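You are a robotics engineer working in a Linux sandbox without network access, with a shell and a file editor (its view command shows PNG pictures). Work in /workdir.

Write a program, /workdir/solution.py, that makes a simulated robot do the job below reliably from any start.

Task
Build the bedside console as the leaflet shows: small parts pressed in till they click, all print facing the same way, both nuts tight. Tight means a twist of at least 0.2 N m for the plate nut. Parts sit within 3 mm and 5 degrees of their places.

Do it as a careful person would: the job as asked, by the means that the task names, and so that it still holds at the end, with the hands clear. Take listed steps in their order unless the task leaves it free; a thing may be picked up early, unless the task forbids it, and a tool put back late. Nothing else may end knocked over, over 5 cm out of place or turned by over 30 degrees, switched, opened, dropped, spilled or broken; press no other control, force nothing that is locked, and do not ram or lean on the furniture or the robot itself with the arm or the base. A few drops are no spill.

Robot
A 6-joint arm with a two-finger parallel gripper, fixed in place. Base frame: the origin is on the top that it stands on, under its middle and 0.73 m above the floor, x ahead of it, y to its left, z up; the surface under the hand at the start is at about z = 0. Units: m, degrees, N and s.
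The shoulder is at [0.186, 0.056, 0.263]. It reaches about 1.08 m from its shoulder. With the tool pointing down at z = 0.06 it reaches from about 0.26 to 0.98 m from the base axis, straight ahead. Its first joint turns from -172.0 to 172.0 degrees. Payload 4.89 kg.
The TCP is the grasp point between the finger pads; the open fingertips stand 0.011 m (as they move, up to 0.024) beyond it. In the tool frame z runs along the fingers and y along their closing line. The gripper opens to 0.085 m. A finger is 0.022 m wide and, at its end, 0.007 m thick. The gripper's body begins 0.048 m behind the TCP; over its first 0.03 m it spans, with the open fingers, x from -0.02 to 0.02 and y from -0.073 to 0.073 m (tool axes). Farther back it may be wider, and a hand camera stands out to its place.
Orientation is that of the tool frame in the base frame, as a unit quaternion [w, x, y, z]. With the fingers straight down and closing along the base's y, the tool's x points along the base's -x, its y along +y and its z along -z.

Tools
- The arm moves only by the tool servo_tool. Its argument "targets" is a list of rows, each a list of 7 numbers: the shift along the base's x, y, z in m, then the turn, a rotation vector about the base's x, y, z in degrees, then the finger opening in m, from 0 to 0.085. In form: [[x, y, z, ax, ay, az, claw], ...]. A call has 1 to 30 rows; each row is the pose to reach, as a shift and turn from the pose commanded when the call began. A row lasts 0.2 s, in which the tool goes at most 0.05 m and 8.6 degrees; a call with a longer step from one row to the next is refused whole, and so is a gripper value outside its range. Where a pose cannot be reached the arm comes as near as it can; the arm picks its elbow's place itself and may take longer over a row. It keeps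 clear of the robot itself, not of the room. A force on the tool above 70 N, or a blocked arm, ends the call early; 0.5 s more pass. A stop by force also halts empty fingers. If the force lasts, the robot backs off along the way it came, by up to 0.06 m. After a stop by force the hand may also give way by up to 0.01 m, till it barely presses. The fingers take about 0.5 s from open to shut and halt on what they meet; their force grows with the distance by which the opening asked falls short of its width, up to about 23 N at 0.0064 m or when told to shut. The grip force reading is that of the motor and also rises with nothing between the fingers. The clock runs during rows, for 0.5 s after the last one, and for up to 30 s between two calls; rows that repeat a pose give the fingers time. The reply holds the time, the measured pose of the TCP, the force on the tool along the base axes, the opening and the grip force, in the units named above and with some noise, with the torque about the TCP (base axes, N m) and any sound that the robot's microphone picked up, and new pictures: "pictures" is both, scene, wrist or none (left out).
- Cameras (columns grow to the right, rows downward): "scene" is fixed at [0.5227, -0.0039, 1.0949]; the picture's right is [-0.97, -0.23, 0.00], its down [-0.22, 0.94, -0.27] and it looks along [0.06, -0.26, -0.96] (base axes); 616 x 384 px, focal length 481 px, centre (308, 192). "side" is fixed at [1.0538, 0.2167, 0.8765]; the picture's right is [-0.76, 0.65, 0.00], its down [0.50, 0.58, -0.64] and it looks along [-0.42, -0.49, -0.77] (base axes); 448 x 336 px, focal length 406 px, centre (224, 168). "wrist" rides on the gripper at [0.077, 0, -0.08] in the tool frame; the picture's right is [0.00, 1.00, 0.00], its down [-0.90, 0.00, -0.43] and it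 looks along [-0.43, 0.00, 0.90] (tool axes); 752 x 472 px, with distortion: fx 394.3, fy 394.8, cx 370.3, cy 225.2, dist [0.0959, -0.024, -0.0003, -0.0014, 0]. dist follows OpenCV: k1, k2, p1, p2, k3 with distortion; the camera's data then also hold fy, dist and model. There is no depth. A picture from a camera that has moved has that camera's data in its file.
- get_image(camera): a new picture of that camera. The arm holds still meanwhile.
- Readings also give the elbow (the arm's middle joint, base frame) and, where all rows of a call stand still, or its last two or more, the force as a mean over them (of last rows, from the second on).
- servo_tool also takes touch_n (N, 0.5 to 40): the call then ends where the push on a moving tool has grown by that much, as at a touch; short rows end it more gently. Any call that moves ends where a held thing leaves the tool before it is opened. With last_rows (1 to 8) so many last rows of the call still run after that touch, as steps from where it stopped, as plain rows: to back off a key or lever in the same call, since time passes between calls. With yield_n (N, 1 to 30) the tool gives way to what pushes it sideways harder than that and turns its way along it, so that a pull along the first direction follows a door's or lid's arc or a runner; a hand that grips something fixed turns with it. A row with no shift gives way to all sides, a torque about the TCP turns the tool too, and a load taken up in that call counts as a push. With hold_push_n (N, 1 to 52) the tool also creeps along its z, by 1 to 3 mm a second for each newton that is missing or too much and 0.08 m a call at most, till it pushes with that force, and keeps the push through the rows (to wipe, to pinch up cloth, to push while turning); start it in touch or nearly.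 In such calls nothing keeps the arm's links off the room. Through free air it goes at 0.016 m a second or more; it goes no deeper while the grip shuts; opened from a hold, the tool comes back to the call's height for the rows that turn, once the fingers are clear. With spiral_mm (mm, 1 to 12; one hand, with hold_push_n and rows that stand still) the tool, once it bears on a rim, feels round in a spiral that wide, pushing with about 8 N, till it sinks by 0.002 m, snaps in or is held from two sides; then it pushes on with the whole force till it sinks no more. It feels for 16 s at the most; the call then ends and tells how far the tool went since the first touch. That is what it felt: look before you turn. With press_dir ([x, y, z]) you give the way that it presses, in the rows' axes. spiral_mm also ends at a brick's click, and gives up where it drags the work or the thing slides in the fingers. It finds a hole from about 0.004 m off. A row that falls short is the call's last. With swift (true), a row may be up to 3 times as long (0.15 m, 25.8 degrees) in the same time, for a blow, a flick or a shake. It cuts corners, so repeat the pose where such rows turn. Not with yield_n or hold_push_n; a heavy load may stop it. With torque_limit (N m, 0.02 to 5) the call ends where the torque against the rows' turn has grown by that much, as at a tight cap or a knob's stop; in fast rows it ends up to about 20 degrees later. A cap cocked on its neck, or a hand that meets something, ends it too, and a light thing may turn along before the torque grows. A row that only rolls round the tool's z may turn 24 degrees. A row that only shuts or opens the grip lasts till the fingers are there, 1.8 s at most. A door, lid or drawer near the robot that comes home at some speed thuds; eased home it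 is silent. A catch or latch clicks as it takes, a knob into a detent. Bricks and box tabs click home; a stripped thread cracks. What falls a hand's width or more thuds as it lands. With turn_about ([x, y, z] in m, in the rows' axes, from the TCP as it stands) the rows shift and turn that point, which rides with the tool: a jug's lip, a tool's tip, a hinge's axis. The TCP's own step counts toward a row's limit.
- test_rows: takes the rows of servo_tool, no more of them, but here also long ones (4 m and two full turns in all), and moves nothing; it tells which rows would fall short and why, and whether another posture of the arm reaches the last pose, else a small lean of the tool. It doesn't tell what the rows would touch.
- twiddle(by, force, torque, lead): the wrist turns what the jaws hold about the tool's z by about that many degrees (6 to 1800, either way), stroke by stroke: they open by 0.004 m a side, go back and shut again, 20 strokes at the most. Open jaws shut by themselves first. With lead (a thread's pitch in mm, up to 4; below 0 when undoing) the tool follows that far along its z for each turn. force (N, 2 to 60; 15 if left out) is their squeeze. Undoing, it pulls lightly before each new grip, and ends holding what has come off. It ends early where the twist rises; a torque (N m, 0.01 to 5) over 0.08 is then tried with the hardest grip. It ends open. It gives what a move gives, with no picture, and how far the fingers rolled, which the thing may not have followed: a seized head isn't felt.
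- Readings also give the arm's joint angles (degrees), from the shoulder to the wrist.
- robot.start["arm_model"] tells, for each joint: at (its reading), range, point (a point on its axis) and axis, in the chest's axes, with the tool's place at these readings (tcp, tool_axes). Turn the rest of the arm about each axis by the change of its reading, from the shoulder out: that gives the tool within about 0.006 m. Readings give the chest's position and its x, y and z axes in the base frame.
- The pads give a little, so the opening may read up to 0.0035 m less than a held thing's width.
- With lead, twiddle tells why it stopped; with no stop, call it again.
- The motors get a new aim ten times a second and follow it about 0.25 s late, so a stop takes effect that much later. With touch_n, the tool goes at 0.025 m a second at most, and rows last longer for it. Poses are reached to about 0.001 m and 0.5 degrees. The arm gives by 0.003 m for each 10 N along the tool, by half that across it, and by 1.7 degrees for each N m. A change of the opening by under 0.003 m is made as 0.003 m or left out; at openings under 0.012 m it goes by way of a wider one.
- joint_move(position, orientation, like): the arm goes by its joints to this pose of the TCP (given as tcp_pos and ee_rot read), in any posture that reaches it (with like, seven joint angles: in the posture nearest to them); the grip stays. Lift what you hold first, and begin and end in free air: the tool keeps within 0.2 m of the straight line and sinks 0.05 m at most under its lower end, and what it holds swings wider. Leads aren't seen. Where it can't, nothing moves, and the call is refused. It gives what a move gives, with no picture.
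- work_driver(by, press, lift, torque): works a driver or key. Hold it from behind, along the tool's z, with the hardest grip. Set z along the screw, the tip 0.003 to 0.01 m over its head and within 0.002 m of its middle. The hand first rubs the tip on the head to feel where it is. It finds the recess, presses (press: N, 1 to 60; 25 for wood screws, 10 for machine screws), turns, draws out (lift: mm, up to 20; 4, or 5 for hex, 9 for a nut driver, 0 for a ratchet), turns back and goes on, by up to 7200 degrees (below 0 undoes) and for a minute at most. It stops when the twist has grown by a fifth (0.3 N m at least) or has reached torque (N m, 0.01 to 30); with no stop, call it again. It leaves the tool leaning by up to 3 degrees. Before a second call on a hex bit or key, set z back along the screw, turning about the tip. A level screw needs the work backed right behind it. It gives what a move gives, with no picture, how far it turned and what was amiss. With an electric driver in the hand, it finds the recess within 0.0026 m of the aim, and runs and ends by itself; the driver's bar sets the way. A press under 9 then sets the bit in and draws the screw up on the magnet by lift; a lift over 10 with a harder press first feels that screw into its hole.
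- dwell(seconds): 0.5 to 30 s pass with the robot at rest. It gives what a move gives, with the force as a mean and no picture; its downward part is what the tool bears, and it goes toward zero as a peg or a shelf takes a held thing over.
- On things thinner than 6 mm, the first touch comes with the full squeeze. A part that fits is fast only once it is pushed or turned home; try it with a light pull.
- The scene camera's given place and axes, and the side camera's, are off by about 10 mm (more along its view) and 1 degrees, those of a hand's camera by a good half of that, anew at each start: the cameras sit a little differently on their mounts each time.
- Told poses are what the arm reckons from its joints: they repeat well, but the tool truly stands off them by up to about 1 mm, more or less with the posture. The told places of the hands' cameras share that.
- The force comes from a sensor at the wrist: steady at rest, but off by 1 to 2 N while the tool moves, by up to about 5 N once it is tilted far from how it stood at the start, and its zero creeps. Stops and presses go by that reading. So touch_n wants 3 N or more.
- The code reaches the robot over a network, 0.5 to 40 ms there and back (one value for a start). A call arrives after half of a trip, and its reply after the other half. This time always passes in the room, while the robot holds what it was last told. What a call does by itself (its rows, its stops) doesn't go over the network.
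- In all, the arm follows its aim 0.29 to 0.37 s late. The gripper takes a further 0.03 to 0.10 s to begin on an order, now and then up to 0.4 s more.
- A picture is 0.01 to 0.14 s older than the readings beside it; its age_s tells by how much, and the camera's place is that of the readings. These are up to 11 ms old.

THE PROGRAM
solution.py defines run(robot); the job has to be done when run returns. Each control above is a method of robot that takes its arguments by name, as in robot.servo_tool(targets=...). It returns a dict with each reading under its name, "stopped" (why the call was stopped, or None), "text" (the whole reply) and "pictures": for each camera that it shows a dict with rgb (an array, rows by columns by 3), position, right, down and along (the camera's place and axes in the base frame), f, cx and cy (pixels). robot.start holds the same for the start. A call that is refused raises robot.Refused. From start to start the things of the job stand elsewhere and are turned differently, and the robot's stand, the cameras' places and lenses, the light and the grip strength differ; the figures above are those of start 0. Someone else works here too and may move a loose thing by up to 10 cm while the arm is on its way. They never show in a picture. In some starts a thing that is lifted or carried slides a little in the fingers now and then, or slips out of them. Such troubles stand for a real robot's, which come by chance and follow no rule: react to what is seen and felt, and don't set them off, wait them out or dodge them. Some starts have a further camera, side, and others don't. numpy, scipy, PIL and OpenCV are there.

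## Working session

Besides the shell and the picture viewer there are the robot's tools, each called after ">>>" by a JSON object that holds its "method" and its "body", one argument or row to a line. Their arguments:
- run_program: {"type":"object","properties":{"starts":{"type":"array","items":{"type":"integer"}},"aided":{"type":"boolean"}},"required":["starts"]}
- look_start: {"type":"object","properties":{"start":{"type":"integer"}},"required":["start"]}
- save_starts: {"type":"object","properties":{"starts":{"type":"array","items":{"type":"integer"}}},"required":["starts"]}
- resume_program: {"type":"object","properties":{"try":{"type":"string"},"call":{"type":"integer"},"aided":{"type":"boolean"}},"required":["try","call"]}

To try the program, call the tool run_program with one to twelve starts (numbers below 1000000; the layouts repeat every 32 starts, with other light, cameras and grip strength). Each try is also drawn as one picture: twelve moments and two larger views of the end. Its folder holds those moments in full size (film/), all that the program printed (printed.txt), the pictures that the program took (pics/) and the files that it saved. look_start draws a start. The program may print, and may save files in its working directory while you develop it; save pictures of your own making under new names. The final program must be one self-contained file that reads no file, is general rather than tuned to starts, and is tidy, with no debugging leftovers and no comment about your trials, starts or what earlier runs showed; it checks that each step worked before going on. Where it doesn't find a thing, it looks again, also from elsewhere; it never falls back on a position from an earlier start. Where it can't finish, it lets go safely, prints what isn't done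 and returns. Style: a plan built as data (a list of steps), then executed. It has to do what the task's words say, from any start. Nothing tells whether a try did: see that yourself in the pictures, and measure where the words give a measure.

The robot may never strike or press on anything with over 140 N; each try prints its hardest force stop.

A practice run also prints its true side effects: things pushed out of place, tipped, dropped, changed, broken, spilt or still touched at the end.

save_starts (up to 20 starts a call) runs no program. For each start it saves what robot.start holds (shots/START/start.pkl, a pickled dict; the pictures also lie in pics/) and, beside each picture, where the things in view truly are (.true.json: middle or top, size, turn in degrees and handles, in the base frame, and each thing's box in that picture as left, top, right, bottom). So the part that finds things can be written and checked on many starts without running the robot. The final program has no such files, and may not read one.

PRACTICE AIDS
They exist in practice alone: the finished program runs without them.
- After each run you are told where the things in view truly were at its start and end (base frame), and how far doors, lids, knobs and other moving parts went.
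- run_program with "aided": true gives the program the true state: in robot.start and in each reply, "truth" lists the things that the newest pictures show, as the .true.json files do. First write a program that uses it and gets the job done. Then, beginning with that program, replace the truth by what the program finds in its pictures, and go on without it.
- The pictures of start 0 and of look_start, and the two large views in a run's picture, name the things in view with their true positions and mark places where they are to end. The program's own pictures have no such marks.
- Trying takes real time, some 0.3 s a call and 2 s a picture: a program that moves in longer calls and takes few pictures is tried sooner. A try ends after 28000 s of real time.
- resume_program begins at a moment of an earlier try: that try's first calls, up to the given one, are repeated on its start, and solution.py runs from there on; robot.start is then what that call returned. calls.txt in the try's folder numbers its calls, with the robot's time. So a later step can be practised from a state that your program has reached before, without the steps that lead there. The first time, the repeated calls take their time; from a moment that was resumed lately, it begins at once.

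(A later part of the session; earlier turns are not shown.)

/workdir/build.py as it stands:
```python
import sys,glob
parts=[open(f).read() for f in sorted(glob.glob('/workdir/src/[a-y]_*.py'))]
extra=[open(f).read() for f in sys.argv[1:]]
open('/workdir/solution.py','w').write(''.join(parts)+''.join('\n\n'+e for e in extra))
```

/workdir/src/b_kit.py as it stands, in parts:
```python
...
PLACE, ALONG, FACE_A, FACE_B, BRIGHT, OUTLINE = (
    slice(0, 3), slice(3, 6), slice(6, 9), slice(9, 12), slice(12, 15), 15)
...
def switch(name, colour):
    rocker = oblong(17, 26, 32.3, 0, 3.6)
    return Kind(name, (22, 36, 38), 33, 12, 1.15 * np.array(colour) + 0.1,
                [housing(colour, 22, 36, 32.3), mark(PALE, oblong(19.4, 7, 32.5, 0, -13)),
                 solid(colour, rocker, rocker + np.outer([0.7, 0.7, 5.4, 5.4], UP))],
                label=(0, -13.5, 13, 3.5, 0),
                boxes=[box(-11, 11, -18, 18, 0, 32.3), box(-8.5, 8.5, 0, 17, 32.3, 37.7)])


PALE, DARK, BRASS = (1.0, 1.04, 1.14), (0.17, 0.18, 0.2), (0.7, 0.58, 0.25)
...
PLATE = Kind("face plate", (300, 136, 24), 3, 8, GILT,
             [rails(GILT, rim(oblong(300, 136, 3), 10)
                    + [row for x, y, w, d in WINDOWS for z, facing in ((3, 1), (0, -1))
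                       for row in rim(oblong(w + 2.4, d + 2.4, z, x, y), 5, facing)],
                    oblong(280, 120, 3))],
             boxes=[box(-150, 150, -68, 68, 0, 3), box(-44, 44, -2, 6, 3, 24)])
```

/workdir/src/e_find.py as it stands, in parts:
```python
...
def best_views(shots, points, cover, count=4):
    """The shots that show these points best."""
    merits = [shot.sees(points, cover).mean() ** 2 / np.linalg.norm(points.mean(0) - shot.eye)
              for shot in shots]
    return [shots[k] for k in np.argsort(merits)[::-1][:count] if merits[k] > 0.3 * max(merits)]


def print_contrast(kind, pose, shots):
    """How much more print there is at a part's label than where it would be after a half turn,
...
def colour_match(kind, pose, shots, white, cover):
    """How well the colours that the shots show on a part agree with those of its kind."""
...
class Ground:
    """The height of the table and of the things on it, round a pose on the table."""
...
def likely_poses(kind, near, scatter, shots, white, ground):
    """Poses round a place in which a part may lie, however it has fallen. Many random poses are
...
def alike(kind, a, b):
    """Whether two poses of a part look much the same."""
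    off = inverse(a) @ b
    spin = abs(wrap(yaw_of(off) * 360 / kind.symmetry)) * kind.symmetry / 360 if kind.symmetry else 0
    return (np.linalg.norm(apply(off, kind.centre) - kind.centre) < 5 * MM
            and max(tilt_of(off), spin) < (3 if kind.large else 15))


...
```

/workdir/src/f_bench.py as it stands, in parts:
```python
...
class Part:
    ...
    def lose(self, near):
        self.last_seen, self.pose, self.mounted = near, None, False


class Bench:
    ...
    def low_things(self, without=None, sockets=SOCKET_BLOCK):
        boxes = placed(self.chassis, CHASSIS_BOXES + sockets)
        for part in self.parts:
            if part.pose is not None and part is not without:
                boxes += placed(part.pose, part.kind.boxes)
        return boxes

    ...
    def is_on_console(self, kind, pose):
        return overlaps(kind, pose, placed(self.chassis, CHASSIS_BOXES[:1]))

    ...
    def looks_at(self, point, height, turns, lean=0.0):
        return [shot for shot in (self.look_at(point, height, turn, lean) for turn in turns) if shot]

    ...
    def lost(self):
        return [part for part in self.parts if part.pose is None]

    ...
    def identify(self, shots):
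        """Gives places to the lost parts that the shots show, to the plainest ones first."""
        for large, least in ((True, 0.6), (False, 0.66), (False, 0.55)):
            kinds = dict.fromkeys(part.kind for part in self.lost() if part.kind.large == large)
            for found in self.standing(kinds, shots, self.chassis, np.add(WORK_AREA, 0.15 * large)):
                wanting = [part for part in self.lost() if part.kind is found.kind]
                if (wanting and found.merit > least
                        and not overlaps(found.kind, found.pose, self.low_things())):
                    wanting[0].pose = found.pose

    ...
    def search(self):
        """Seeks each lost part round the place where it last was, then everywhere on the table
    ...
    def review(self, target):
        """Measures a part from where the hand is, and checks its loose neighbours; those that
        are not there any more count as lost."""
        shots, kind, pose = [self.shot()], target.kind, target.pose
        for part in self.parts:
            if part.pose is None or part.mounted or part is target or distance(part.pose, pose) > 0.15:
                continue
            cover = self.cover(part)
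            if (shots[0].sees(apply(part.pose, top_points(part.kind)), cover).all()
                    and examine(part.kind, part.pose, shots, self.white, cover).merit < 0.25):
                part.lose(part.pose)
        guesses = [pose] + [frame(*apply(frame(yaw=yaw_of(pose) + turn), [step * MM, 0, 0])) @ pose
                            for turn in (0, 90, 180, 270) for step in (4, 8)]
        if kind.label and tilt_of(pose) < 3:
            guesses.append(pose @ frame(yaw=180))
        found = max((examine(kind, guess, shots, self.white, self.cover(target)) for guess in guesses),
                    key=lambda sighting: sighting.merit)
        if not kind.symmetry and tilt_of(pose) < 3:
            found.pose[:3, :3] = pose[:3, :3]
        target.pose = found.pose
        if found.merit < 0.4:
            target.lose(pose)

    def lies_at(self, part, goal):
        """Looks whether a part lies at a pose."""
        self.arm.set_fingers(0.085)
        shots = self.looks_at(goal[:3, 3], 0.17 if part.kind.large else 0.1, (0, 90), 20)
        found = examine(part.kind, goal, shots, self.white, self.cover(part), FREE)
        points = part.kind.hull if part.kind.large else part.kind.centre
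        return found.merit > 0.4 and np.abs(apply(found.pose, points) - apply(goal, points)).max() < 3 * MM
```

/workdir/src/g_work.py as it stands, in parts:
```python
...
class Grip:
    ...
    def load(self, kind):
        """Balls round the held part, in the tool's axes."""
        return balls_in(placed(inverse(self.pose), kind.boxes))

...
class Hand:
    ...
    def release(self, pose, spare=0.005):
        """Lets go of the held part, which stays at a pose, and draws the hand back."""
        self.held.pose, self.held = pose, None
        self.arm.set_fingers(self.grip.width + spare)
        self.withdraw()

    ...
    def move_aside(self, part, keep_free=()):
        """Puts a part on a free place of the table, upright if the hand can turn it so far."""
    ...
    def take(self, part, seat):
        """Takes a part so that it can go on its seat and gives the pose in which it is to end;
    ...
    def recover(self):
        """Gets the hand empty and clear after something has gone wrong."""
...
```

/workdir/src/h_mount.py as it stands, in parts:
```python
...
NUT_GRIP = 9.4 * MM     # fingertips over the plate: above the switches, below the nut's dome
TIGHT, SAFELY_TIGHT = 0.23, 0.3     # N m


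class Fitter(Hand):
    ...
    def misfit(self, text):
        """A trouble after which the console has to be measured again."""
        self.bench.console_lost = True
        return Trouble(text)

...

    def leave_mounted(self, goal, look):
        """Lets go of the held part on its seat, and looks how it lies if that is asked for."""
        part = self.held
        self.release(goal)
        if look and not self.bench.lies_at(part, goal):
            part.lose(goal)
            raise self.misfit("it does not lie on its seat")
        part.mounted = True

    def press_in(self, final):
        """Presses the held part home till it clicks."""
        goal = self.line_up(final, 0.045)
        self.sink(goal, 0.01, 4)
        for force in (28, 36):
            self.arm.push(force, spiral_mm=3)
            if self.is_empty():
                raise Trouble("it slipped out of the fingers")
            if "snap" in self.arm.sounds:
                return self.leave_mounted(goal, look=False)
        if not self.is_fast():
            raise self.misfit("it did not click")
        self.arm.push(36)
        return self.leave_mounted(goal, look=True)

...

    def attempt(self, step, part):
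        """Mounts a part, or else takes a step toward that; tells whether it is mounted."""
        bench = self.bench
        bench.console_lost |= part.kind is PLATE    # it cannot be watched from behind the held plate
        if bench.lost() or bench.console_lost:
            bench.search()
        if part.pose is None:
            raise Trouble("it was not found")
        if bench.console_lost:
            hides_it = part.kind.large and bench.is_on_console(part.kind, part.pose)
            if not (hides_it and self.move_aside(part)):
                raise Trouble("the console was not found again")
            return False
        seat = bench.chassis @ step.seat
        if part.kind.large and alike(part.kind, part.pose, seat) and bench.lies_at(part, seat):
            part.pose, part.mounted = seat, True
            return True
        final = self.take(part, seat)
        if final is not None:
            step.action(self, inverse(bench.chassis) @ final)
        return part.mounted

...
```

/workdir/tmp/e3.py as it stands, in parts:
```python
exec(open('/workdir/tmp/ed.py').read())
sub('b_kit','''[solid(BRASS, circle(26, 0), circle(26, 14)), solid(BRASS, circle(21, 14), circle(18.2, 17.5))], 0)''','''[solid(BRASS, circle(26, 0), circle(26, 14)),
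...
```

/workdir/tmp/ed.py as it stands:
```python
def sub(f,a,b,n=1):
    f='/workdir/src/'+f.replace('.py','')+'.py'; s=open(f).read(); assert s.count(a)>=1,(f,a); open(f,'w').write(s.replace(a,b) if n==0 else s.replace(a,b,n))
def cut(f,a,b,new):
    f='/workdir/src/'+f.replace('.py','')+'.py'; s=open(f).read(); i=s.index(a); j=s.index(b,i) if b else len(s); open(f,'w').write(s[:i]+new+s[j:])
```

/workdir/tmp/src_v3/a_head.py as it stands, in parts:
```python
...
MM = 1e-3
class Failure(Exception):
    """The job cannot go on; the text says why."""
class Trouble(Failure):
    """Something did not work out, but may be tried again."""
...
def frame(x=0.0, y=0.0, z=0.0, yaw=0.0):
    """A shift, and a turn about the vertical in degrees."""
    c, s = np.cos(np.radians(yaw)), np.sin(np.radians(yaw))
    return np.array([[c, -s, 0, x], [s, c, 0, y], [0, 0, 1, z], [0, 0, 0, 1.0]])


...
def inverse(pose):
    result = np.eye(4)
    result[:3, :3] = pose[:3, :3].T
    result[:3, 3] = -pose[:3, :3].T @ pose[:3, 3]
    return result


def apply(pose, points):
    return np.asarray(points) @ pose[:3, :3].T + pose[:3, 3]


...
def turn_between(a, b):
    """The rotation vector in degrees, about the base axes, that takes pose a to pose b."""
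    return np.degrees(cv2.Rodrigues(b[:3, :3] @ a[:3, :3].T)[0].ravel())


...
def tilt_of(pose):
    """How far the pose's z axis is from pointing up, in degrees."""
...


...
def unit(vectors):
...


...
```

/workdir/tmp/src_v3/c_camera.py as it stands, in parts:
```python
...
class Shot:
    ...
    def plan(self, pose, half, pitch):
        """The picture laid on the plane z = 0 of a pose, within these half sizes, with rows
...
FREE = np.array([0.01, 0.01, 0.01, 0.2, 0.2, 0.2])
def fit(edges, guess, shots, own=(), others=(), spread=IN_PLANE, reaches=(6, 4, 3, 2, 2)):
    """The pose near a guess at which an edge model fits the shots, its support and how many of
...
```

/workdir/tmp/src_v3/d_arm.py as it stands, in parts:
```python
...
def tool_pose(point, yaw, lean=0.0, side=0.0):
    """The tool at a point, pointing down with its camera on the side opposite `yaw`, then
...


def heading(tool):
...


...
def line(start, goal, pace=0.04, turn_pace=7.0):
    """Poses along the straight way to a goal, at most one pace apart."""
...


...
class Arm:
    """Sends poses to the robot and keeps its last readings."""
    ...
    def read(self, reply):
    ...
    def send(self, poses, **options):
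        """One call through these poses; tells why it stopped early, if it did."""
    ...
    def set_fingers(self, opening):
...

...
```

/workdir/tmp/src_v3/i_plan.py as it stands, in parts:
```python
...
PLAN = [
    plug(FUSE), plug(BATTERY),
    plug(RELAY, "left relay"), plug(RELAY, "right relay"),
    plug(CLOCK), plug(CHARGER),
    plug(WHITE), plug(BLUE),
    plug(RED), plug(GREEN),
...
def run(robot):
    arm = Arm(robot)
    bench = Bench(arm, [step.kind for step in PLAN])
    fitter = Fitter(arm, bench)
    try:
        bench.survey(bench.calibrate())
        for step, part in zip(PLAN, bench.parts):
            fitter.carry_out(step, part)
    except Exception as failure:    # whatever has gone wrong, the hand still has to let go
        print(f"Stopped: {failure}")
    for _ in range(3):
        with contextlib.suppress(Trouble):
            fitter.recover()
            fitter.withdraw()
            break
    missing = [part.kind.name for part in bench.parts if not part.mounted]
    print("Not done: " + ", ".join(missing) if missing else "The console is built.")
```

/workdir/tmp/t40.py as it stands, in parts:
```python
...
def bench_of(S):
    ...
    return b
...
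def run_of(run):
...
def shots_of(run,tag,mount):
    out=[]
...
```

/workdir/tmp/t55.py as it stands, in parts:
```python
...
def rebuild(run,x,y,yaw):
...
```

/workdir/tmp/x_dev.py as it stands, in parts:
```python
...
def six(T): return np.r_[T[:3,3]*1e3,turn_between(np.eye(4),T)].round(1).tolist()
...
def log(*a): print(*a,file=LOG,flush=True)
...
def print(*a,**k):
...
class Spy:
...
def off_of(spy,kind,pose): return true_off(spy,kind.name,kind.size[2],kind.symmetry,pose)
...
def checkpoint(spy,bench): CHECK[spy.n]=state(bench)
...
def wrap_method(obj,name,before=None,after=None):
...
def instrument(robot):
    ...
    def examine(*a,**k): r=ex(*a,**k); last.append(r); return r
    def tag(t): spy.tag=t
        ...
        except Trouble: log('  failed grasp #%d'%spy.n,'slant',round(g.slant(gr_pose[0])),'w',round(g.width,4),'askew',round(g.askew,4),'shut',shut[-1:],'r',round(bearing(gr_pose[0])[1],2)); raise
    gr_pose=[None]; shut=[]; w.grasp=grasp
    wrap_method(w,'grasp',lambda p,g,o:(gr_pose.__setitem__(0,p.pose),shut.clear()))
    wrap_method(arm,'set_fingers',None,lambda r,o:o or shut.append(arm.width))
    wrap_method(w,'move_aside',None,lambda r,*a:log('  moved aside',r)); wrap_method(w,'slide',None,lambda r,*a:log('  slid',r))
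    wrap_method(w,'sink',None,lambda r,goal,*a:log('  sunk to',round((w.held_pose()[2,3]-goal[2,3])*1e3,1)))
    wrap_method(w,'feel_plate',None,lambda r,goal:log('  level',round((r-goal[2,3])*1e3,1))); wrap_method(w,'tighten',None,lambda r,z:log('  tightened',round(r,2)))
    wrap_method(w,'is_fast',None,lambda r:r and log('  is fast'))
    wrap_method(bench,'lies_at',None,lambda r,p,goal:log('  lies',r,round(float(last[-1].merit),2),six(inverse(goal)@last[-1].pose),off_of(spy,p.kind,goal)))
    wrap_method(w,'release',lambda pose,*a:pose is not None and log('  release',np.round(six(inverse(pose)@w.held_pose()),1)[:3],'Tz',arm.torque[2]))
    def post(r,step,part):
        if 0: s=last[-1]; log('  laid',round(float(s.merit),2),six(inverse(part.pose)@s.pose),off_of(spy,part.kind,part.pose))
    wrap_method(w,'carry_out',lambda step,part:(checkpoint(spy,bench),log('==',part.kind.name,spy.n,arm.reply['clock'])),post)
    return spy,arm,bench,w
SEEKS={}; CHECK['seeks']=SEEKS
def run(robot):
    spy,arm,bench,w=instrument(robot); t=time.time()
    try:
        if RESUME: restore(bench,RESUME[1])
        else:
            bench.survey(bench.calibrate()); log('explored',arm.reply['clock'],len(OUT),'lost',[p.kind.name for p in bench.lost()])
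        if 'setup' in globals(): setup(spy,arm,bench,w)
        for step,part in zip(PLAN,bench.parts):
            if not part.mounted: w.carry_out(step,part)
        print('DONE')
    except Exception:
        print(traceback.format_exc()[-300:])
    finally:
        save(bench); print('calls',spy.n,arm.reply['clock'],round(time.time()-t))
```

View /workdir/tmp/m1.png

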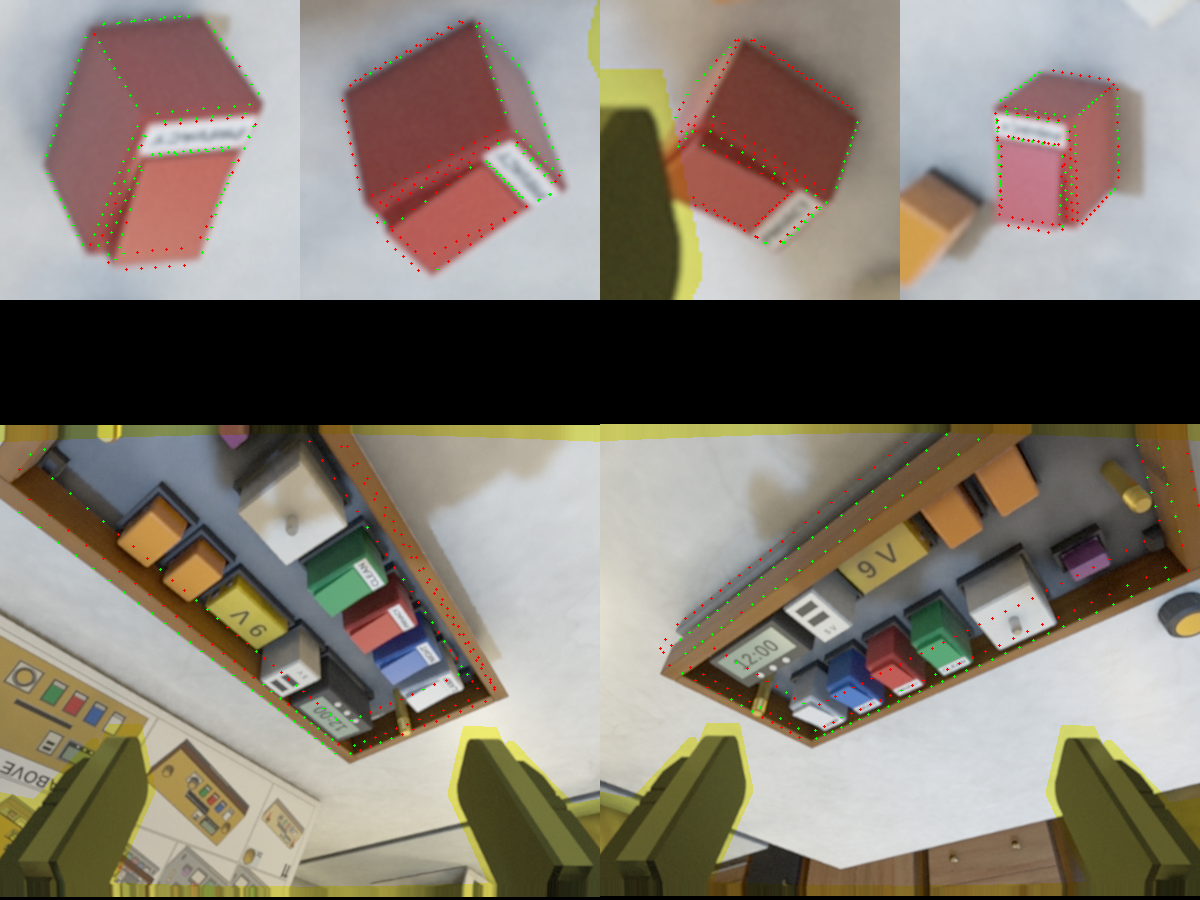

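```bash
cd /workdir; cat > tmp/t57.py <<'E'
__name__='x'
exec(open('/workdir/tmp/t40.py').read())
import sys
def parts(kind,g,shots,b,cover):
    V=best_views(shots,apply(g,kind.skin[:,PLACE]),cover)
    if not V: return 0,None
    pose,m,c=fit(kind.edges,g,V,kind.core,cover); return m*np.sqrt(colour_match(kind,pose,V,b.white,cover)),print_contrast(kind,pose,V)
rows=[]
for f in sorted(glob.glob(f'runs/{sys.argv[1]}*/out.pkl')):
    run=f.split('/')[1]; D=run_of(run); n0=min(k for k in D['check'] if k!='seeks'); S=D['check'][n0]; b=bench_of(S)
    shots=[s for s in shots_of(run,'',b.mount) if s.n<=n0]
    for p in b.parts:
        if p.kind.label and p.pose is not None:
            cover=b.cover(p); r=[run,p.kind.name,'survey',*parts(p.kind,p.pose,shots,b,cover),*parts(p.kind,p.pose@frame(yaw=180),shots,b,cover)]; rows.append(r)
            for s in shots_of(run,p.kind.name+' look',b.mount)[:1]:
                t=[t for t in s.truth if t['name']==p.kind.name]
                if t and np.linalg.norm(np.array(t[0]['centre'][:2])-p.pose[:2,3])<0.004: rows.append([run,p.kind.name,'review',*parts(p.kind,p.pose,[s],b,cover),*parts(p.kind,p.pose@frame(yaw=180),[s],b,cover)])
pickle.dump(rows,open(f'tmp/rows{sys.argv[1]}.pkl','wb'))
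E
(python3 tmp/t57.py 037 & python3 tmp/t57.py 031; wait); python3 tmp/t57.py 026; python3 - <<'E'
import pickle,numpy as np
R=sum((pickle.load(open(f'/workdir/tmp/rows{k}.pkl','rb')) for k in ('037','031','026')),[])
for name in sorted({r[1] for r in R}):
  for w in ('survey','review'):
    A=np.array([[np.nan if x is None else x for x in r[3:]] for r in R if r[1]==name and r[2]==w],float)
    f=lambda c:np.nan_to_num(0.15*np.tanh(c-.5))+1
    q=lambda x:np.nanpercentile(x,[0,10,50]).round(2)
    print(name[:7],w,len(A),'base',q(A[:,0]),'ratio',q(A[:,0]/A[:,2]),'contrast',q(A[:,1]),'final',q(A[:,0]*f(A[:,1])),'ratio',q(A[:,0]*f(A[:,1])/A[:,2]/f(A[:,3])))
E
grep -h -A5 "grasp.*w 0.0095" runs/03[17]*/log.txt runs/026*/log.txt | grep -o "sunk to.*\|went: [^]]*]" | tr '\n' ' ' | sed 's/sunk to/\n/g' | cut -c1-120
```

```text
block b survey 22 base [0.62 0.67 0.74] ratio [1. 1. 1.] contrast [0.36 0.52 0.78] final [0.62 0.69 0.76] ratio [1.09 1.13 1.2 ]
block b review 22 base [0.52 0.6  0.69] ratio [1. 1. 1.] contrast [0.54 0.76 0.97] final [0.56 0.64 0.73] ratio [1.14 1.19 1.23]
blue sw survey 22 base [0.64 0.66 0.7 ] ratio [1.22 1.32 1.38] contrast [-0.    0.39  2.03] final [0.6  0.69 0.78] ratio [1.37 1.52 1.78]
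blue sw review 21 base [0.65 0.69 0.74] ratio [1.3  1.36 1.45] contrast [-0.86  3.12  5.09] final [0.58 0.8  0.85] ratio [1.26 1.79 1.94]
chargin survey 22 base [0.51 0.57 0.68] ratio [1.21 1.23 1.28] contrast [1.38 1.82 2.99] final [0.59 0.65 0.77] ratio [1.63 1.64 1.72]
chargin review 21 base [0.62 0.68 0.77] ratio [1.32 1.36 1.38] contrast [0.96 1.34 1.92] final [0.72 0.78 0.86] ratio [1.71 1.77 1.85]
clock m survey 22 base [0.58 0.62 0.78] ratio [1.14 1.16 1.2 ] contrast [2.67 2.97 3.8 ] final [0.66 0.71 0.89] ratio [1.55 1.57 1.61]
clock m review 22 base [0.68 0.73 0.77] ratio [1.31 1.38 1.46] contrast [3.9  4.2  4.84] final [0.78 0.84 0.89] ratio [1.77 1.86 1.98]
green s survey 22 base [0.61 0.63 0.71] ratio [1.46 1.48 1.58] contrast [0.3  0.85 1.87] final [0.61 0.71 0.8 ] ratio [1.74 1.87 2.05]
green s review 22 base [0.66 0.68 0.72] ratio [1.62 1.66 1.75] contrast [2.1  3.11 4.13] final [0.76 0.78 0.82] ratio [2.2  2.24 2.37]
red swi survey 22 base [0.62 0.64 0.72] ratio [1.45 1.5  1.54] contrast [-1.63 -0.16  1.13] final [0.56 0.59 0.76] ratio [1.23 1.46 1.96]
red swi review 22 base [0.64 0.71 0.75] ratio [1.61 1.68 1.75] contrast [0.62 1.68 3.62] final [0.65 0.81 0.85] ratio [1.99 2.22 2.35]
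white s survey 22 base [0.53 0.59 0.64] ratio [1.05 1.06 1.08] contrast [0.65 1.7  3.02] final [0.6  0.66 0.72] ratio [1.26 1.41 1.46]
white s review 22 base [0.49 0.58 0.66] ratio [0.98 0.99 1.06] contrast [3.07 5.21 6.16] final [0.56 0.67 0.76] ratio [1.33 1.34 1.43]

 0.2 
 -0.2 
 2.9 went: [-0.0012, -0.0007, -0.0014] 
 -0.1 
 2.9 went: [-0.0005, 0.0013, -0.0011] 
 3.4 went: [-0.0027, 0.001, -0.0039] 
 2.3 went: [-0.0031, 0.0004, -0.0007] 
 2.5 went: [-0.0011, -0.0004, -0.0016] 
 2.6 went: [0.0003, 0.0, -0.0011] 
 10.0 went: [-0.0025, -0.0008, -0.0037] went: [-0.0011, 0.0004, -0.0003] 
 5.5 went: [-0.0021, -0.0002, -0.0034] 
 0.4 
 -0.2 
 3.0 went: [-0.0015, -0.0014, -0.0033] 
 3.4 went: [0.0007, -0.0003, -0.0028] 
 7.7 went: [-0.0026, 0.0004, -0.0037] 
 3.7 went: [-0.0022, 0.0012, -0.0036] 
 1.0 
 1.0 
 2.7 went: [0.0009, -0.0012, -0.0002] 
 0.5 
 0.1 
 -0.4 
```

```bash
cd /workdir; cat > tmp/t58.py <<'E'
__name__='x'
exec(open('/workdir/tmp/t40.py').read())
import sys
FS=dict(log=lambda m:np.log(m+12),sqrt=lambda m:np.sqrt(m)/6,lin=lambda m:m/150)
def pc(kind,pose,shots,F):
    x, y, width, depth, axis = kind.label; energies = []
    for shot in shots:
        views = [shot.plan(pose @ frame(yaw=turn) @ frame(x * MM, y * MM, kind.top * MM),(width * MM / 2, depth * MM / 2), 0.5 * MM) for turn in (0, 180)]
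        if unit(apply(inverse(pose), shot.eye))[2] > 0.45 and all(covered.all() for _, covered in views):
            energies.append([np.mean(np.diff(F(image.mean(2)), axis=1 - axis) ** 2) + 1e-5 for image, _ in views])
    return np.subtract(*np.log(np.sum(energies, axis=0))) if energies else np.nan
def parts(kind,g,shots,b,cover):
    V=best_views(shots,apply(g,kind.skin[:,PLACE]),cover); pose,m,c=fit(kind.edges,g,V,kind.core,cover); return [pc(kind,pose,V,F) for F in FS.values()]
rows=[]
for f in sorted(glob.glob(f'runs/{sys.argv[1]}*/out.pkl')):
    run=f.split('/')[1]; D=run_of(run); n0=min(k for k in D['check'] if k!='seeks'); S=D['check'][n0]; b=bench_of(S)
    shots=[s for s in shots_of(run,'',b.mount) if s.n<=n0]
    for p in b.parts:
        if p.kind.label and p.pose is not None:
            cover=b.cover(p); rows.append([run,p.kind.name,'survey',*parts(p.kind,p.pose,shots,b,cover)])
            for s in shots_of(run,p.kind.name+' look',b.mount)[:1]:
                t=[t for t in s.truth if t['name']==p.kind.name]
                if t and np.linalg.norm(np.array(t[0]['centre'][:2])-p.pose[:2,3])<0.004: rows.append([run,p.kind.name,'review',*parts(p.kind,p.pose,[s],b,cover)])
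pickle.dump(rows,open(f'tmp/rowsb{sys.argv[1]}.pkl','wb'))
E
(python3 tmp/t58.py 037 & python3 tmp/t58.py 031; wait); python3 tmp/t58.py 026; python3 - <<'E'
import pickle,numpy as np
R=sum((pickle.load(open(f'/workdir/tmp/rowsb{k}.pkl','rb')) for k in ('037','031','026')),[])
for name in sorted({r[1] for r in R}):
  for w in ('survey','review'):
    A=np.array([r[3:] for r in R if r[1]==name and r[2]==w],float)
    print(name[:7],w,len(A),np.isnan(A[:,0]).sum(),*[np.nanpercentile(A[:,k],[0,10,50]).round(2) for k in range(3)])
E
```

```text
block b survey 22 0 [0.36 0.52 0.78] [0.33 0.58 0.8 ] [0.29 0.58 0.82]
block b review 22 0 [0.54 0.76 0.97] [0.51 0.71 0.97] [0.33 0.66 0.96]
blue sw survey 22 0 [-0.    0.39  2.03] [0.54 0.79 2.46] [1.19 1.3  2.98]
blue sw review 21 0 [-0.86  3.12  5.09] [-0.34  3.7   5.21] [0.37 4.29 5.68]
chargin survey 22 0 [1.38 1.82 2.99] [1.15 1.63 2.58] [0.91 1.39 2.15]
chargin review 21 0 [0.96 1.34 1.92] [0.78 1.15 1.66] [0.53 0.89 1.33]
clock m survey 22 0 [2.67 2.97 3.8 ] [2.88 3.23 4.05] [3.23 3.36 4.38]
clock m review 22 0 [3.9  4.2  4.84] [4.07 4.42 5.  ] [4.2  4.63 5.12]
green s survey 22 0 [0.3  0.85 1.87] [0.9  1.38 2.44] [1.64 2.06 3.12]
green s review 22 0 [2.1  3.11 4.13] [2.19 3.43 4.53] [2.31 3.88 5.12]
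red swi survey 22 0 [-1.63 -0.16  1.13] [-1.09  0.48  1.74] [-0.45  1.29  2.47]
red swi review 22 0 [0.62 1.68 3.62] [1.15 2.05 4.12] [1.8  2.39 4.78]
white s survey 22 0 [0.65 1.7  3.02] [0.59 1.58 2.81] [0.51 1.37 2.68]
white s review 22 0 [3.07 5.21 6.16] [2.81 4.67 6.05] [2.53 3.85 5.61]
```

```bash
cd /workdir; python3 - <<'E'
import re,glob,numpy as np
for f in sorted(glob.glob('runs/03[17]*/log.txt')+glob.glob('runs/026*/log.txt')):
    T=open(f).read(); secs=T.split('\n== ')
    rel=[np.array(re.findall(r'release \[(.*?)\]',s)[-1].split(),float)[:2] for s in secs[7:11] if 'release' in s]
    s=secs[12]; p=secs[13]
    tr=re.findall(r'console (\S+) \d+ \[(.*?)\]',s)[0]; sunk=re.findall(r'sunk to (\S+)',s)
    li=re.findall(r'lies \w+ \S+ \[(.*?)\]',s)[-1].split(', ')[:2]
    fc=max(re.findall(r'console (\S+) \d{4} \[(.*?)\]',p) or [('0','')])
    print(f[5:16],'sw',np.mean(rel,0).round(1),'track',tr[1].split(),'sunk',sunk,'lies',li,'find',fc[1].split(),'plate',re.findall(r'sunk to (\S+)',p))
E
```

```text
026_start10 sw [-0.6 -0.4] track ['0.6', '-0.1', '-0.2'] sunk ['1.0'] lies ['-0.8', '0.7'] find [] plate ['0.2']
026_start17 sw [-0.6 -0.6] track ['-0.5', '-0.8', '0.2'] sunk ['1.0'] lies ['-0.7', '-0.2'] find [] plate ['1.6']
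026_start19 sw [-0.8  1.1] track ['0.5', '-0.4', '-0.2'] sunk ['2.7'] lies ['-0.7', '-0.4'] find [] plate ['13.0']
026_start21 sw [-0.4  0.6] track ['-0.1', '-0.7', '-0.1'] sunk ['0.5'] lies ['-0.0', '0.3'] find [] plate ['-0.2']
026_start26 sw [-0.4 -0.1] track ['0.9', '0.2', '-0.'] sunk ['0.1'] lies ['-0.0', '0.5'] find [] plate ['-0.4']
026_start8/ sw [-0.4 -0.5] track ['0.2', '-0.6', '-0.2'] sunk ['-0.4'] lies ['-0.0', '0.1'] find [] plate ['1.9']
031_start32 sw [0.5 0.2] track ['-0.7', '-0.1', '0.1'] sunk ['0.2'] lies ['1.4', '0.0'] find [] plate ['-0.5']
031_start33 sw [0.6 0. ] track ['0.', '-0.6', '0.1'] sunk ['-0.2'] lies ['0.8', '-0.5'] find [] plate ['1.2']
031_start35 sw [0.6 0.8] track ['-0.6', '-0.8', '0.2'] sunk ['2.9'] lies ['0.5', '0.6'] find [] plate ['0.1']
031_start36 sw [0.2 0. ] track ['-0.3', '-0.5', '0.'] sunk ['-0.1'] lies ['0.9', '-0.5'] find [] plate ['0.5']
031_start38 sw [0.3 0.4] track ['1.5', '-0.5', '-0.2'] sunk ['2.9'] lies ['1.3', '-1.2'] find ['-0.3', '-1.2', '-0.5'] plate ['13.9']
031_start39 sw [ 0.7 -0.4] track ['0.2', '-0.3', '-0.2'] sunk ['3.4'] lies ['-0.0', '0.3'] find [] plate ['12.8']
031_start41 sw [0.3 0.9] track ['0.6', '-0.8', '-0.'] sunk ['2.3'] lies ['2.1', '-0.6'] find [] plate ['13.5']
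031_start43 sw [1.2 1. ] track ['-0.3', '-0.1', '0.1'] sunk ['2.5'] lies ['0.8', '-0.2'] find [] plate ['0.3']
037_start38 sw [0.1 0.6] track ['1.2', '-0.7', '-0.1'] sunk ['2.6'] lies ['0.7', '-0.7'] find ['0.3', '-0.4', '-0.'] plate ['-0.7']
037_start78 sw [0.3 0.9] track ['0.1', '-0.9', '0.1'] sunk ['10.0', '5.5'] lies ['-1.4', '0.8'] find ['0.8', '-0.6', '-0.4'] plate ['-0.3']
037_start84 sw [-0.8  0.4] track ['-0.1', '-0.5', '-0.1'] sunk ['0.4'] lies ['0.1', '0.1'] find ['-0.5', '-0.2', '-0.1'] plate ['-0.4']
037_start87 sw [-0.6  0.7] track ['-0.5', '-0.2', '0.2'] sunk ['-0.2'] lies ['0.2', '0.1'] find ['-0.3', '-0.4', '-0.1'] plate ['2.9']
037_start88 sw [-0.2 -0.4] track ['0.1', '0.1', '0.'] sunk ['3.0'] lies ['0.5', '0.7'] find ['0.2', '0.5', '-0.2'] plate ['0.0']
037_start89 sw [-0.1  0.3] track ['-0.6', '-1.1', '0.1'] sunk ['3.4'] lies ['-0.7', '-1.0'] find ['-0.2', '-0.1', '0.'] plate ['2.4']
037_start92 sw [-0.2 -1.4] track ['0.3', '-0.5', '0.1'] sunk ['7.7'] lies ['0.4', '1.0'] find ['0.', '0.6', '0.2'] plate ['1.5']
037_start93 sw [ 0.8 -0.4] track ['-0.1', '-0.7', '-0.'] sunk ['3.7'] lies ['0.0', '-0.1'] find ['-0.6', '-0.1', '-0.2'] plate ['13.8']
```

```bash
cd /workdir/runs/038_start384601; sed -n 612,650p calls.txt | awk '{printf "%s:%s%s ",$1,$2,($4=="test_rows"?"t":"")}'; cd /workdir; cat > tmp/e4.py <<'E'
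exec(open('/workdir/tmp/ed.py').read())
sub('b_kit','label=(0, -13.5, 13, 3.5, 0),','label=(0, -13.5, 13, 3.5, 0) if colour is PALE else None,')
sub('f_bench','if kind.label and tilt_of(pose) < 3:','if kind.symmetry == 360 and not kind.large and tilt_of(pose) < 3:')
sub('f_bench','(False, 0.66), (False, 0.55))','(False, 0.64), (False, 0.52))')
cut('f_bench','    def lies_at(self, part, goal):',None,'''    def lies_at(self, part, goal):
        """Looks whether a part lies at a pose, rather than in any other close to it."""
        self.arm.set_fingers(0.085)
        kind, guesses = part.kind, [goal]
        shots = self.looks_at(goal[:3, 3], 0.17 if kind.large else 0.1, (0, 90), 20)
        if kind.large and shots:
            ground = Ground(self.chassis, self.low_things(part))
            guesses += list(likely_poses(kind, goal, 0.01, shots, self.white, ground)[:4])
        found = max((examine(kind, guess, shots, self.white, self.cover(part), FREE) for guess in guesses),
                    key=lambda sighting: sighting.merit)
        points = kind.hull if kind.large else kind.centre
        return found.merit > 0.45 and np.abs(apply(found.pose, points) - apply(goal, points)).max() < 3 * MM
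''')
cut('h_mount','    def leave_mounted(self, goal, look):','    def press_in','''    def check_seat(self, part):
        """Looks whether a part lies where it is meant to."""
        if not self.bench.lies_at(part, part.pose):
            part.lose(part.pose)
            raise self.misfit(f"the {part.kind.name} does not lie on its seat")

    def leave_mounted(self, goal, look):
        """Lets go of the held part on its seat, and looks how it lies if that is asked for."""
        part = self.held
        self.release(goal)
        if look:
            self.check_seat(part)
        part.mounted = True

''')
cut('h_mount','    def attempt(self, step, part):',None,'''    def attempt(self, step, part, again):
        """Mounts a part, or else takes a step toward that."""
        bench, kind = self.bench, part.kind
        bench.console_lost |= kind is PLATE     # it cannot be watched from behind the held plate
        if bench.lost() or bench.console_lost:
            bench.search()
        if part.pose is None:
            raise Trouble("it was not found")
        covers_console = kind.large and bench.is_on_console(kind, part.pose)
        if bench.console_lost:
            if not (covers_console and self.move_aside(part)):
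                raise Trouble("the console was not found again")
            return
        if again and kind.large and not covers_console:
            for beneath in bench.parts:
                if beneath.mounted and beneath.kind.large:
                    self.check_seat(beneath)
        seat = bench.chassis @ step.seat
        if covers_console and alike(kind, part.pose, seat) and bench.lies_at(part, seat):
            part.pose, part.mounted = seat, True
            return
        final = self.take(part, seat)
        if final is not None:
            step.action(self, inverse(bench.chassis) @ final)

    def carry_out(self, plan):
        """Works on the first step that is not done, starting over whenever something goes wrong."""
        attempts, troubled = dict.fromkeys(self.bench.parts, 0), False
        while undone := [(step, part) for step, part in zip(plan, self.bench.parts) if not part.mounted]:
            step, part = undone[0]
            attempts[part] += 1
            if attempts[part] > MOST_ATTEMPTS:
                raise Failure(f"the {part.kind.name} could not be mounted")
            try:
                if troubled:
                    self.recover()
                troubled = False
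                self.attempt(step, part, attempts[part] > 1)
            except Trouble as trouble:
                print(f"{part.kind.name}: {trouble}")
                troubled = True
''')
sub('h_mount','''0.23, 0.3     # N m
''','''0.23, 0.3     # N m
MOST_ATTEMPTS = 20      # for each part
''')
sub('i_plan','''        for step, part in zip(PLAN, bench.parts):
            fitter.carry_out(step, part)
''','''        fitter.carry_out(PLAN)
''')
s=open('/workdir/tmp/x_dev.py').read()
a=s.index("    wrap_method(w,'carry_out'"); b=s.index("    return spy,arm")
s=s[:a]+"""    cur=[None]
    def pre(step,part,again):
        if part is not cur[0]: cur[0]=part; checkpoint(spy,bench); log('==',part.kind.name,spy.n,arm.reply['clock'])
    wrap_method(w,'attempt',pre)
"""+s[b:]
s=s.replace("""        for step,part in zip(PLAN,bench.parts):
            if not part.mounted: w.carry_out(step,part)
""","""        w.carry_out(PLAN)
""")
s=s.replace("lambda r,p,goal:log('  lies',r,round(float(last[-1].merit),2),six(inverse(goal)@last[-1].pose),off_of(spy,p.kind,goal)))","lambda r,p,goal:(lambda m:log('  lies',r,round(float(m.merit),2),six(inverse(goal)@m.pose),off_of(spy,p.kind,goal),[round(float(s.merit),2) for s in last]))(max(last,key=lambda s:s.merit)))").replace("wrap_method(bench,'lies_at',None,","wrap_method(bench,'lies_at',lambda p,g:(last.clear(),tag(p.kind.name+' lies')),")
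open('/workdir/tmp/x_dev.py','w').write(s)
E
python3 tmp/e4.py; cat tmp/x_drops.py
```

```text
612:1020.1t 613:1025.2 614:1026.0 615:1026.1t 616:1029.4 617:1030.3 618:1031.2 619:1031.2t 620:1034.8 621:1035.7 622:1035.8t 623:1039.1 624:1039.9 625:1041.2t 626:1045.9 627:1047.0 628:1047.8 629:1049.6 630:1050.7 631:1053.2 632:1054.2 633:1055.9 634:1057.1 635:1058.6 636:1060.3 637:1061.4 638:1062.9 639:1062.9t 640:1065.2 641:1066.1 642:1066.2t 643:1069.4 644:1070.3 645:1071.2t 646:1075.9 647:1077.0 648:1077.8 649:1079.6 650:1082.1 def setup(spy,arm,bench,w):
    rng=np.random.default_rng(int(abs(bench.chassis[0,3])*1e6)); done=set(); armed=[0]
    line_up,follow,carry_out=w.line_up,arm.follow,w.carry_out
    def lu(final,h):
        armed[0]=id(w.held) not in done; done.add(id(w.held))
        try: return line_up(final,h)
        finally: armed[0]=0
    def fo(poses):
        if not armed[0]: return follow(poses)
        armed[0]=0; k=max(3,int(len(poses)*rng.uniform(0.45,1.0))); P=poses[:k]
        while len(P)>22:
            if arm.send(P[:15]): raise Trouble('real stop')
            P=P[15:]
        rows=arm.rows(P)
        for r in rows[-2:]: r[6]=min(0.085,arm.width+0.012)
        r=arm.read(spy.servo_tool(targets=rows)); arm.aim=arm.pose if r['stopped'] else P[-1]; arm.set_fingers(0)
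        raise Trouble('DROP at %s w %.3f'%(six(inverse(bench.chassis)@w.held_pose())[:3],arm.width))
    def co(step,part):
        try: carry_out(step,part)
        except Failure as e:
            print('FAILED',e); w.recover()
            if part.pose is None: part.pose=frame(5,5,0)
    w.line_up,arm.follow,w.carry_out=lu,fo,co
```

```bash
cd /workdir; sed -n 578,614p runs/038_start384601/calls.txt | awk '{printf "%s:%s%s ",$1,$2,($4=="test_rows"?"t":"")}'; cat > tmp/t59.py <<'E'
__name__='x'
exec(open('/workdir/tmp/t55.py').read())
import base64
run='038_start384601'; b,shots=rebuild(run,0.55,-0.23,180); b.identify(shots); print([p.kind.name for p in b.lost()])
for st,p in list(zip(PLAN,b.parts))[:11]: p.pose,p.mounted=b.chassis@st.seat,True
S=dict(chassis=b.chassis,mount=b.mount,leaflet=b.leaflet,white=b.white,parts=[(p.kind.name,p.pose,p.mounted,p.last_seen) for p in b.parts])
pickle.dump(S,open('tmp/S384601.pkl','wb'))
E
python3 tmp/t59.py
```

```text
578:945.2 579:946.9 580:947.0t 581:949.4 582:950.3 583:951.4 584:952.5 585:953.6 586:956.1 587:963.9 588:965.4 589:967.0 590:968.1 591:968.9t 592:972.2 593:973.2 594:974.1 595:975.9 596:978.4 597:979.5 598:979.6t 599:984.7 600:987.5 601:988.4 602:989.6 603:990.7 604:994.4 605:1011.6 606:1012.5 607:1014.9 608:1016.5 609:1017.6 610:1018.7 611:1020.0 612:1020.1t 613:1025.2 614:1026.0 cal [ 548.64 -229.4    -0.46    0.      0.   -179.87] [-1.07 -0.18  8.53 -0.19 -0.25 -0.35] 0.7639044996279202
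leaflet 0.7988592 [141. 136. 109.]
[]
```

```bash
cd /workdir; cat > tmp/x_diag.py <<'E'
def run(robot):
    arm=Arm(robot)
    def show(t):
        print(t,(arm.pose[:3,3]*1e3).round(1),'lean',turn_between(tool_pose((0,0,0),heading(arm.pose)),arm.pose).round(1),'F',arm.force,'T',arm.torque,'w',arm.width,[l for l in arm.reply['text'].split('\n') if 'went' in l or 'stopped in' in l])
    def truth():
        r=robot.get_image(camera='scene'); r2=robot.get_image(camera='wrist')
        for t in (r.get('truth',[])+r2.get('truth',[])):
            if t['name'] in('teak surround','block battery'): print('   ',t['name'],t['centre'],t['yaw'],t.get('tilt'))
    arm.opening=0; show('start'); truth()
    for k in range(2):
        arm.send([arm.aim],hold_push_n=8,spiral_mm=2); show('spiral')
        reached=arm.pose
        if not arm.reply['stopped']:
            arm.aim = reached @ frame(z=0.32 * MM * max(0.0, -arm.force @ reached[:3, 2])); arm.send(line(arm.aim, reached, 0.005)); show('unload')
        truth()
E
python3 build.py tmp/x_diag.py
```

```text
(no output)
```

>>> {"method": "resume_program", "body": {
  "try": "038_start384601",
  "call": 604,
  "aided": true
}}

```text
start 384601: the program ran to its end; ended at 1018 s after 9 calls; force stops 0; side effects: con frame is still touched; picture: runs/039_start384601/film.png
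truly, at the start (base frame, m): teak surround middle [0.787, -0.239, 0.013], turned -90.0 degrees; face plate middle [0.275, -0.163, 0.012], turned -85.0 degrees; block battery middle [0.868, -0.032, 0.009], turned -25.0 degrees; relay middle [0.433, -0.343, 0.012], turned 36.0 degrees; relay middle [0.592, -0.132, 0.012], turned 48.0 degrees; fuse middle [0.803, 0.014, 0.012], turned 114.0 degrees; clock module middle [0.664, -0.361, 0.018], turned -15.0 degrees; charging module middle [0.542, -0.371, 0.018], turned 147.0 degrees; dimmer module middle [0.493, -0.038, 0.022], turned -139.0 degrees; white switch middle [0.743, 0.014, 0.019], turned 63.0 degrees; blue switch middle [0.654, -0.078, 0.019], turned 71.0 degrees; red switch middle [0.562, -0.081, 0.019], turned -100.0 degrees; green switch middle [0.63, 0.019, 0.019], turned -94.0 degrees; dimmer cap middle [0.407, -0.09, 0.009], turned 88.0 degrees; plate nut middle [0.17, -0.372, 0.01], turned -32.0 degrees; plate nut middle [0.272, -0.364, 0.01], turned -151.0 degrees
truly, at the end (base frame, m): teak surround middle [0.548, -0.231, 0.029], turned 180.0 degrees; face plate middle [0.275, -0.163, 0.012], turned -85.0 degrees; block battery middle [0.536, -0.265, 0.025], turned -180.0 degrees; relay middle [0.492, -0.265, 0.028], turned 1.0 degrees; relay middle [0.463, -0.265, 0.028], turned 0.0 degrees; fuse middle [0.448, -0.197, 0.027], turned 0.0 degrees; clock module middle [0.631, -0.265, 0.034], turned 179.0 degrees; charging module middle [0.58, -0.265, 0.034], turned -180.0 degrees; dimmer module middle [0.494, -0.197, 0.038], turned -180.0 degrees; white switch middle [0.649, -0.198, 0.035], turned -180.0 degrees; blue switch middle [0.613, -0.197, 0.035], turned 180.0 degrees; red switch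 middle [0.577, -0.197, 0.035], turned 179.0 degrees; green switch middle [0.541, -0.197, 0.035], turned 180.0 degrees; dimmer cap middle [0.407, -0.09, 0.009], turned 88.0 degrees; plate nut middle [0.17, -0.372, 0.01], turned -32.0 degrees; plate nut middle [0.272, -0.364, 0.01], turned -151.0 degrees
start [ 548.7 -292.6   56. ] lean [ 0.5 -0.3 -0. ] F [ 0.1  1.3 -2.5] T [-0.1   0.01  0.04] w 0.0099 ["stopped in row 15: the force on the tool changed by as much as was asked; the commanded pose now lies on the row's line, as far along as the tool got"]
    teak surround [0.549, -0.23, 0.032] -180.0 1
    block battery [0.537, -0.264, 0.025] -179.0 0
    teak surround [0.549, -0.23, 0.032] -180.0 1
    block battery [0.537, -0.264, 0.025] -179.0 0
spiral [ 550.  -291.6   54.2] lean [0.1 0.2 0. ] F [-0.6 -1.4 -0.9] T [0.11 0.05 0.03] w 0.0099 ['the tool went since the first touch: [0.0012, 0.0006, -0.0002]', 'stopped in row 1: it sank and bears again, or is held from two sides; the commanded pose is now the measured one']
    teak surround [0.549, -0.229, 0.029] -180.0 0
    block battery [0.537, -0.264, 0.025] -179.0 0
    teak surround [0.549, -0.229, 0.029] -180.0 0
    block battery [0.537, -0.264, 0.025] -179.0 0
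spiral [ 547.6 -292.8   52.9] lean [0.2 1.1 0. ] F [10.6  7.   3.4] T [0.14 0.   0.4 ] w 0.0103 ['the tool went since the first touch: [-0.0021, -0.0016, -0.0011]']
unload [ 547.6 -293.1   52.9] lean [0.3 1.1 0. ] F [10.5  6.9  0.7] T [ 0.18 -0.2   0.  ] w 0.0099 []
    teak surround [0.548, -0.231, 0.029] 180.0 0
    block battery [0.536, -0.265, 0.025] -180.0 0
    teak surround [0.548, -0.231, 0.029] 180.0 0
    block battery [0.536, -0.265, 0.025] -180.0 0
```

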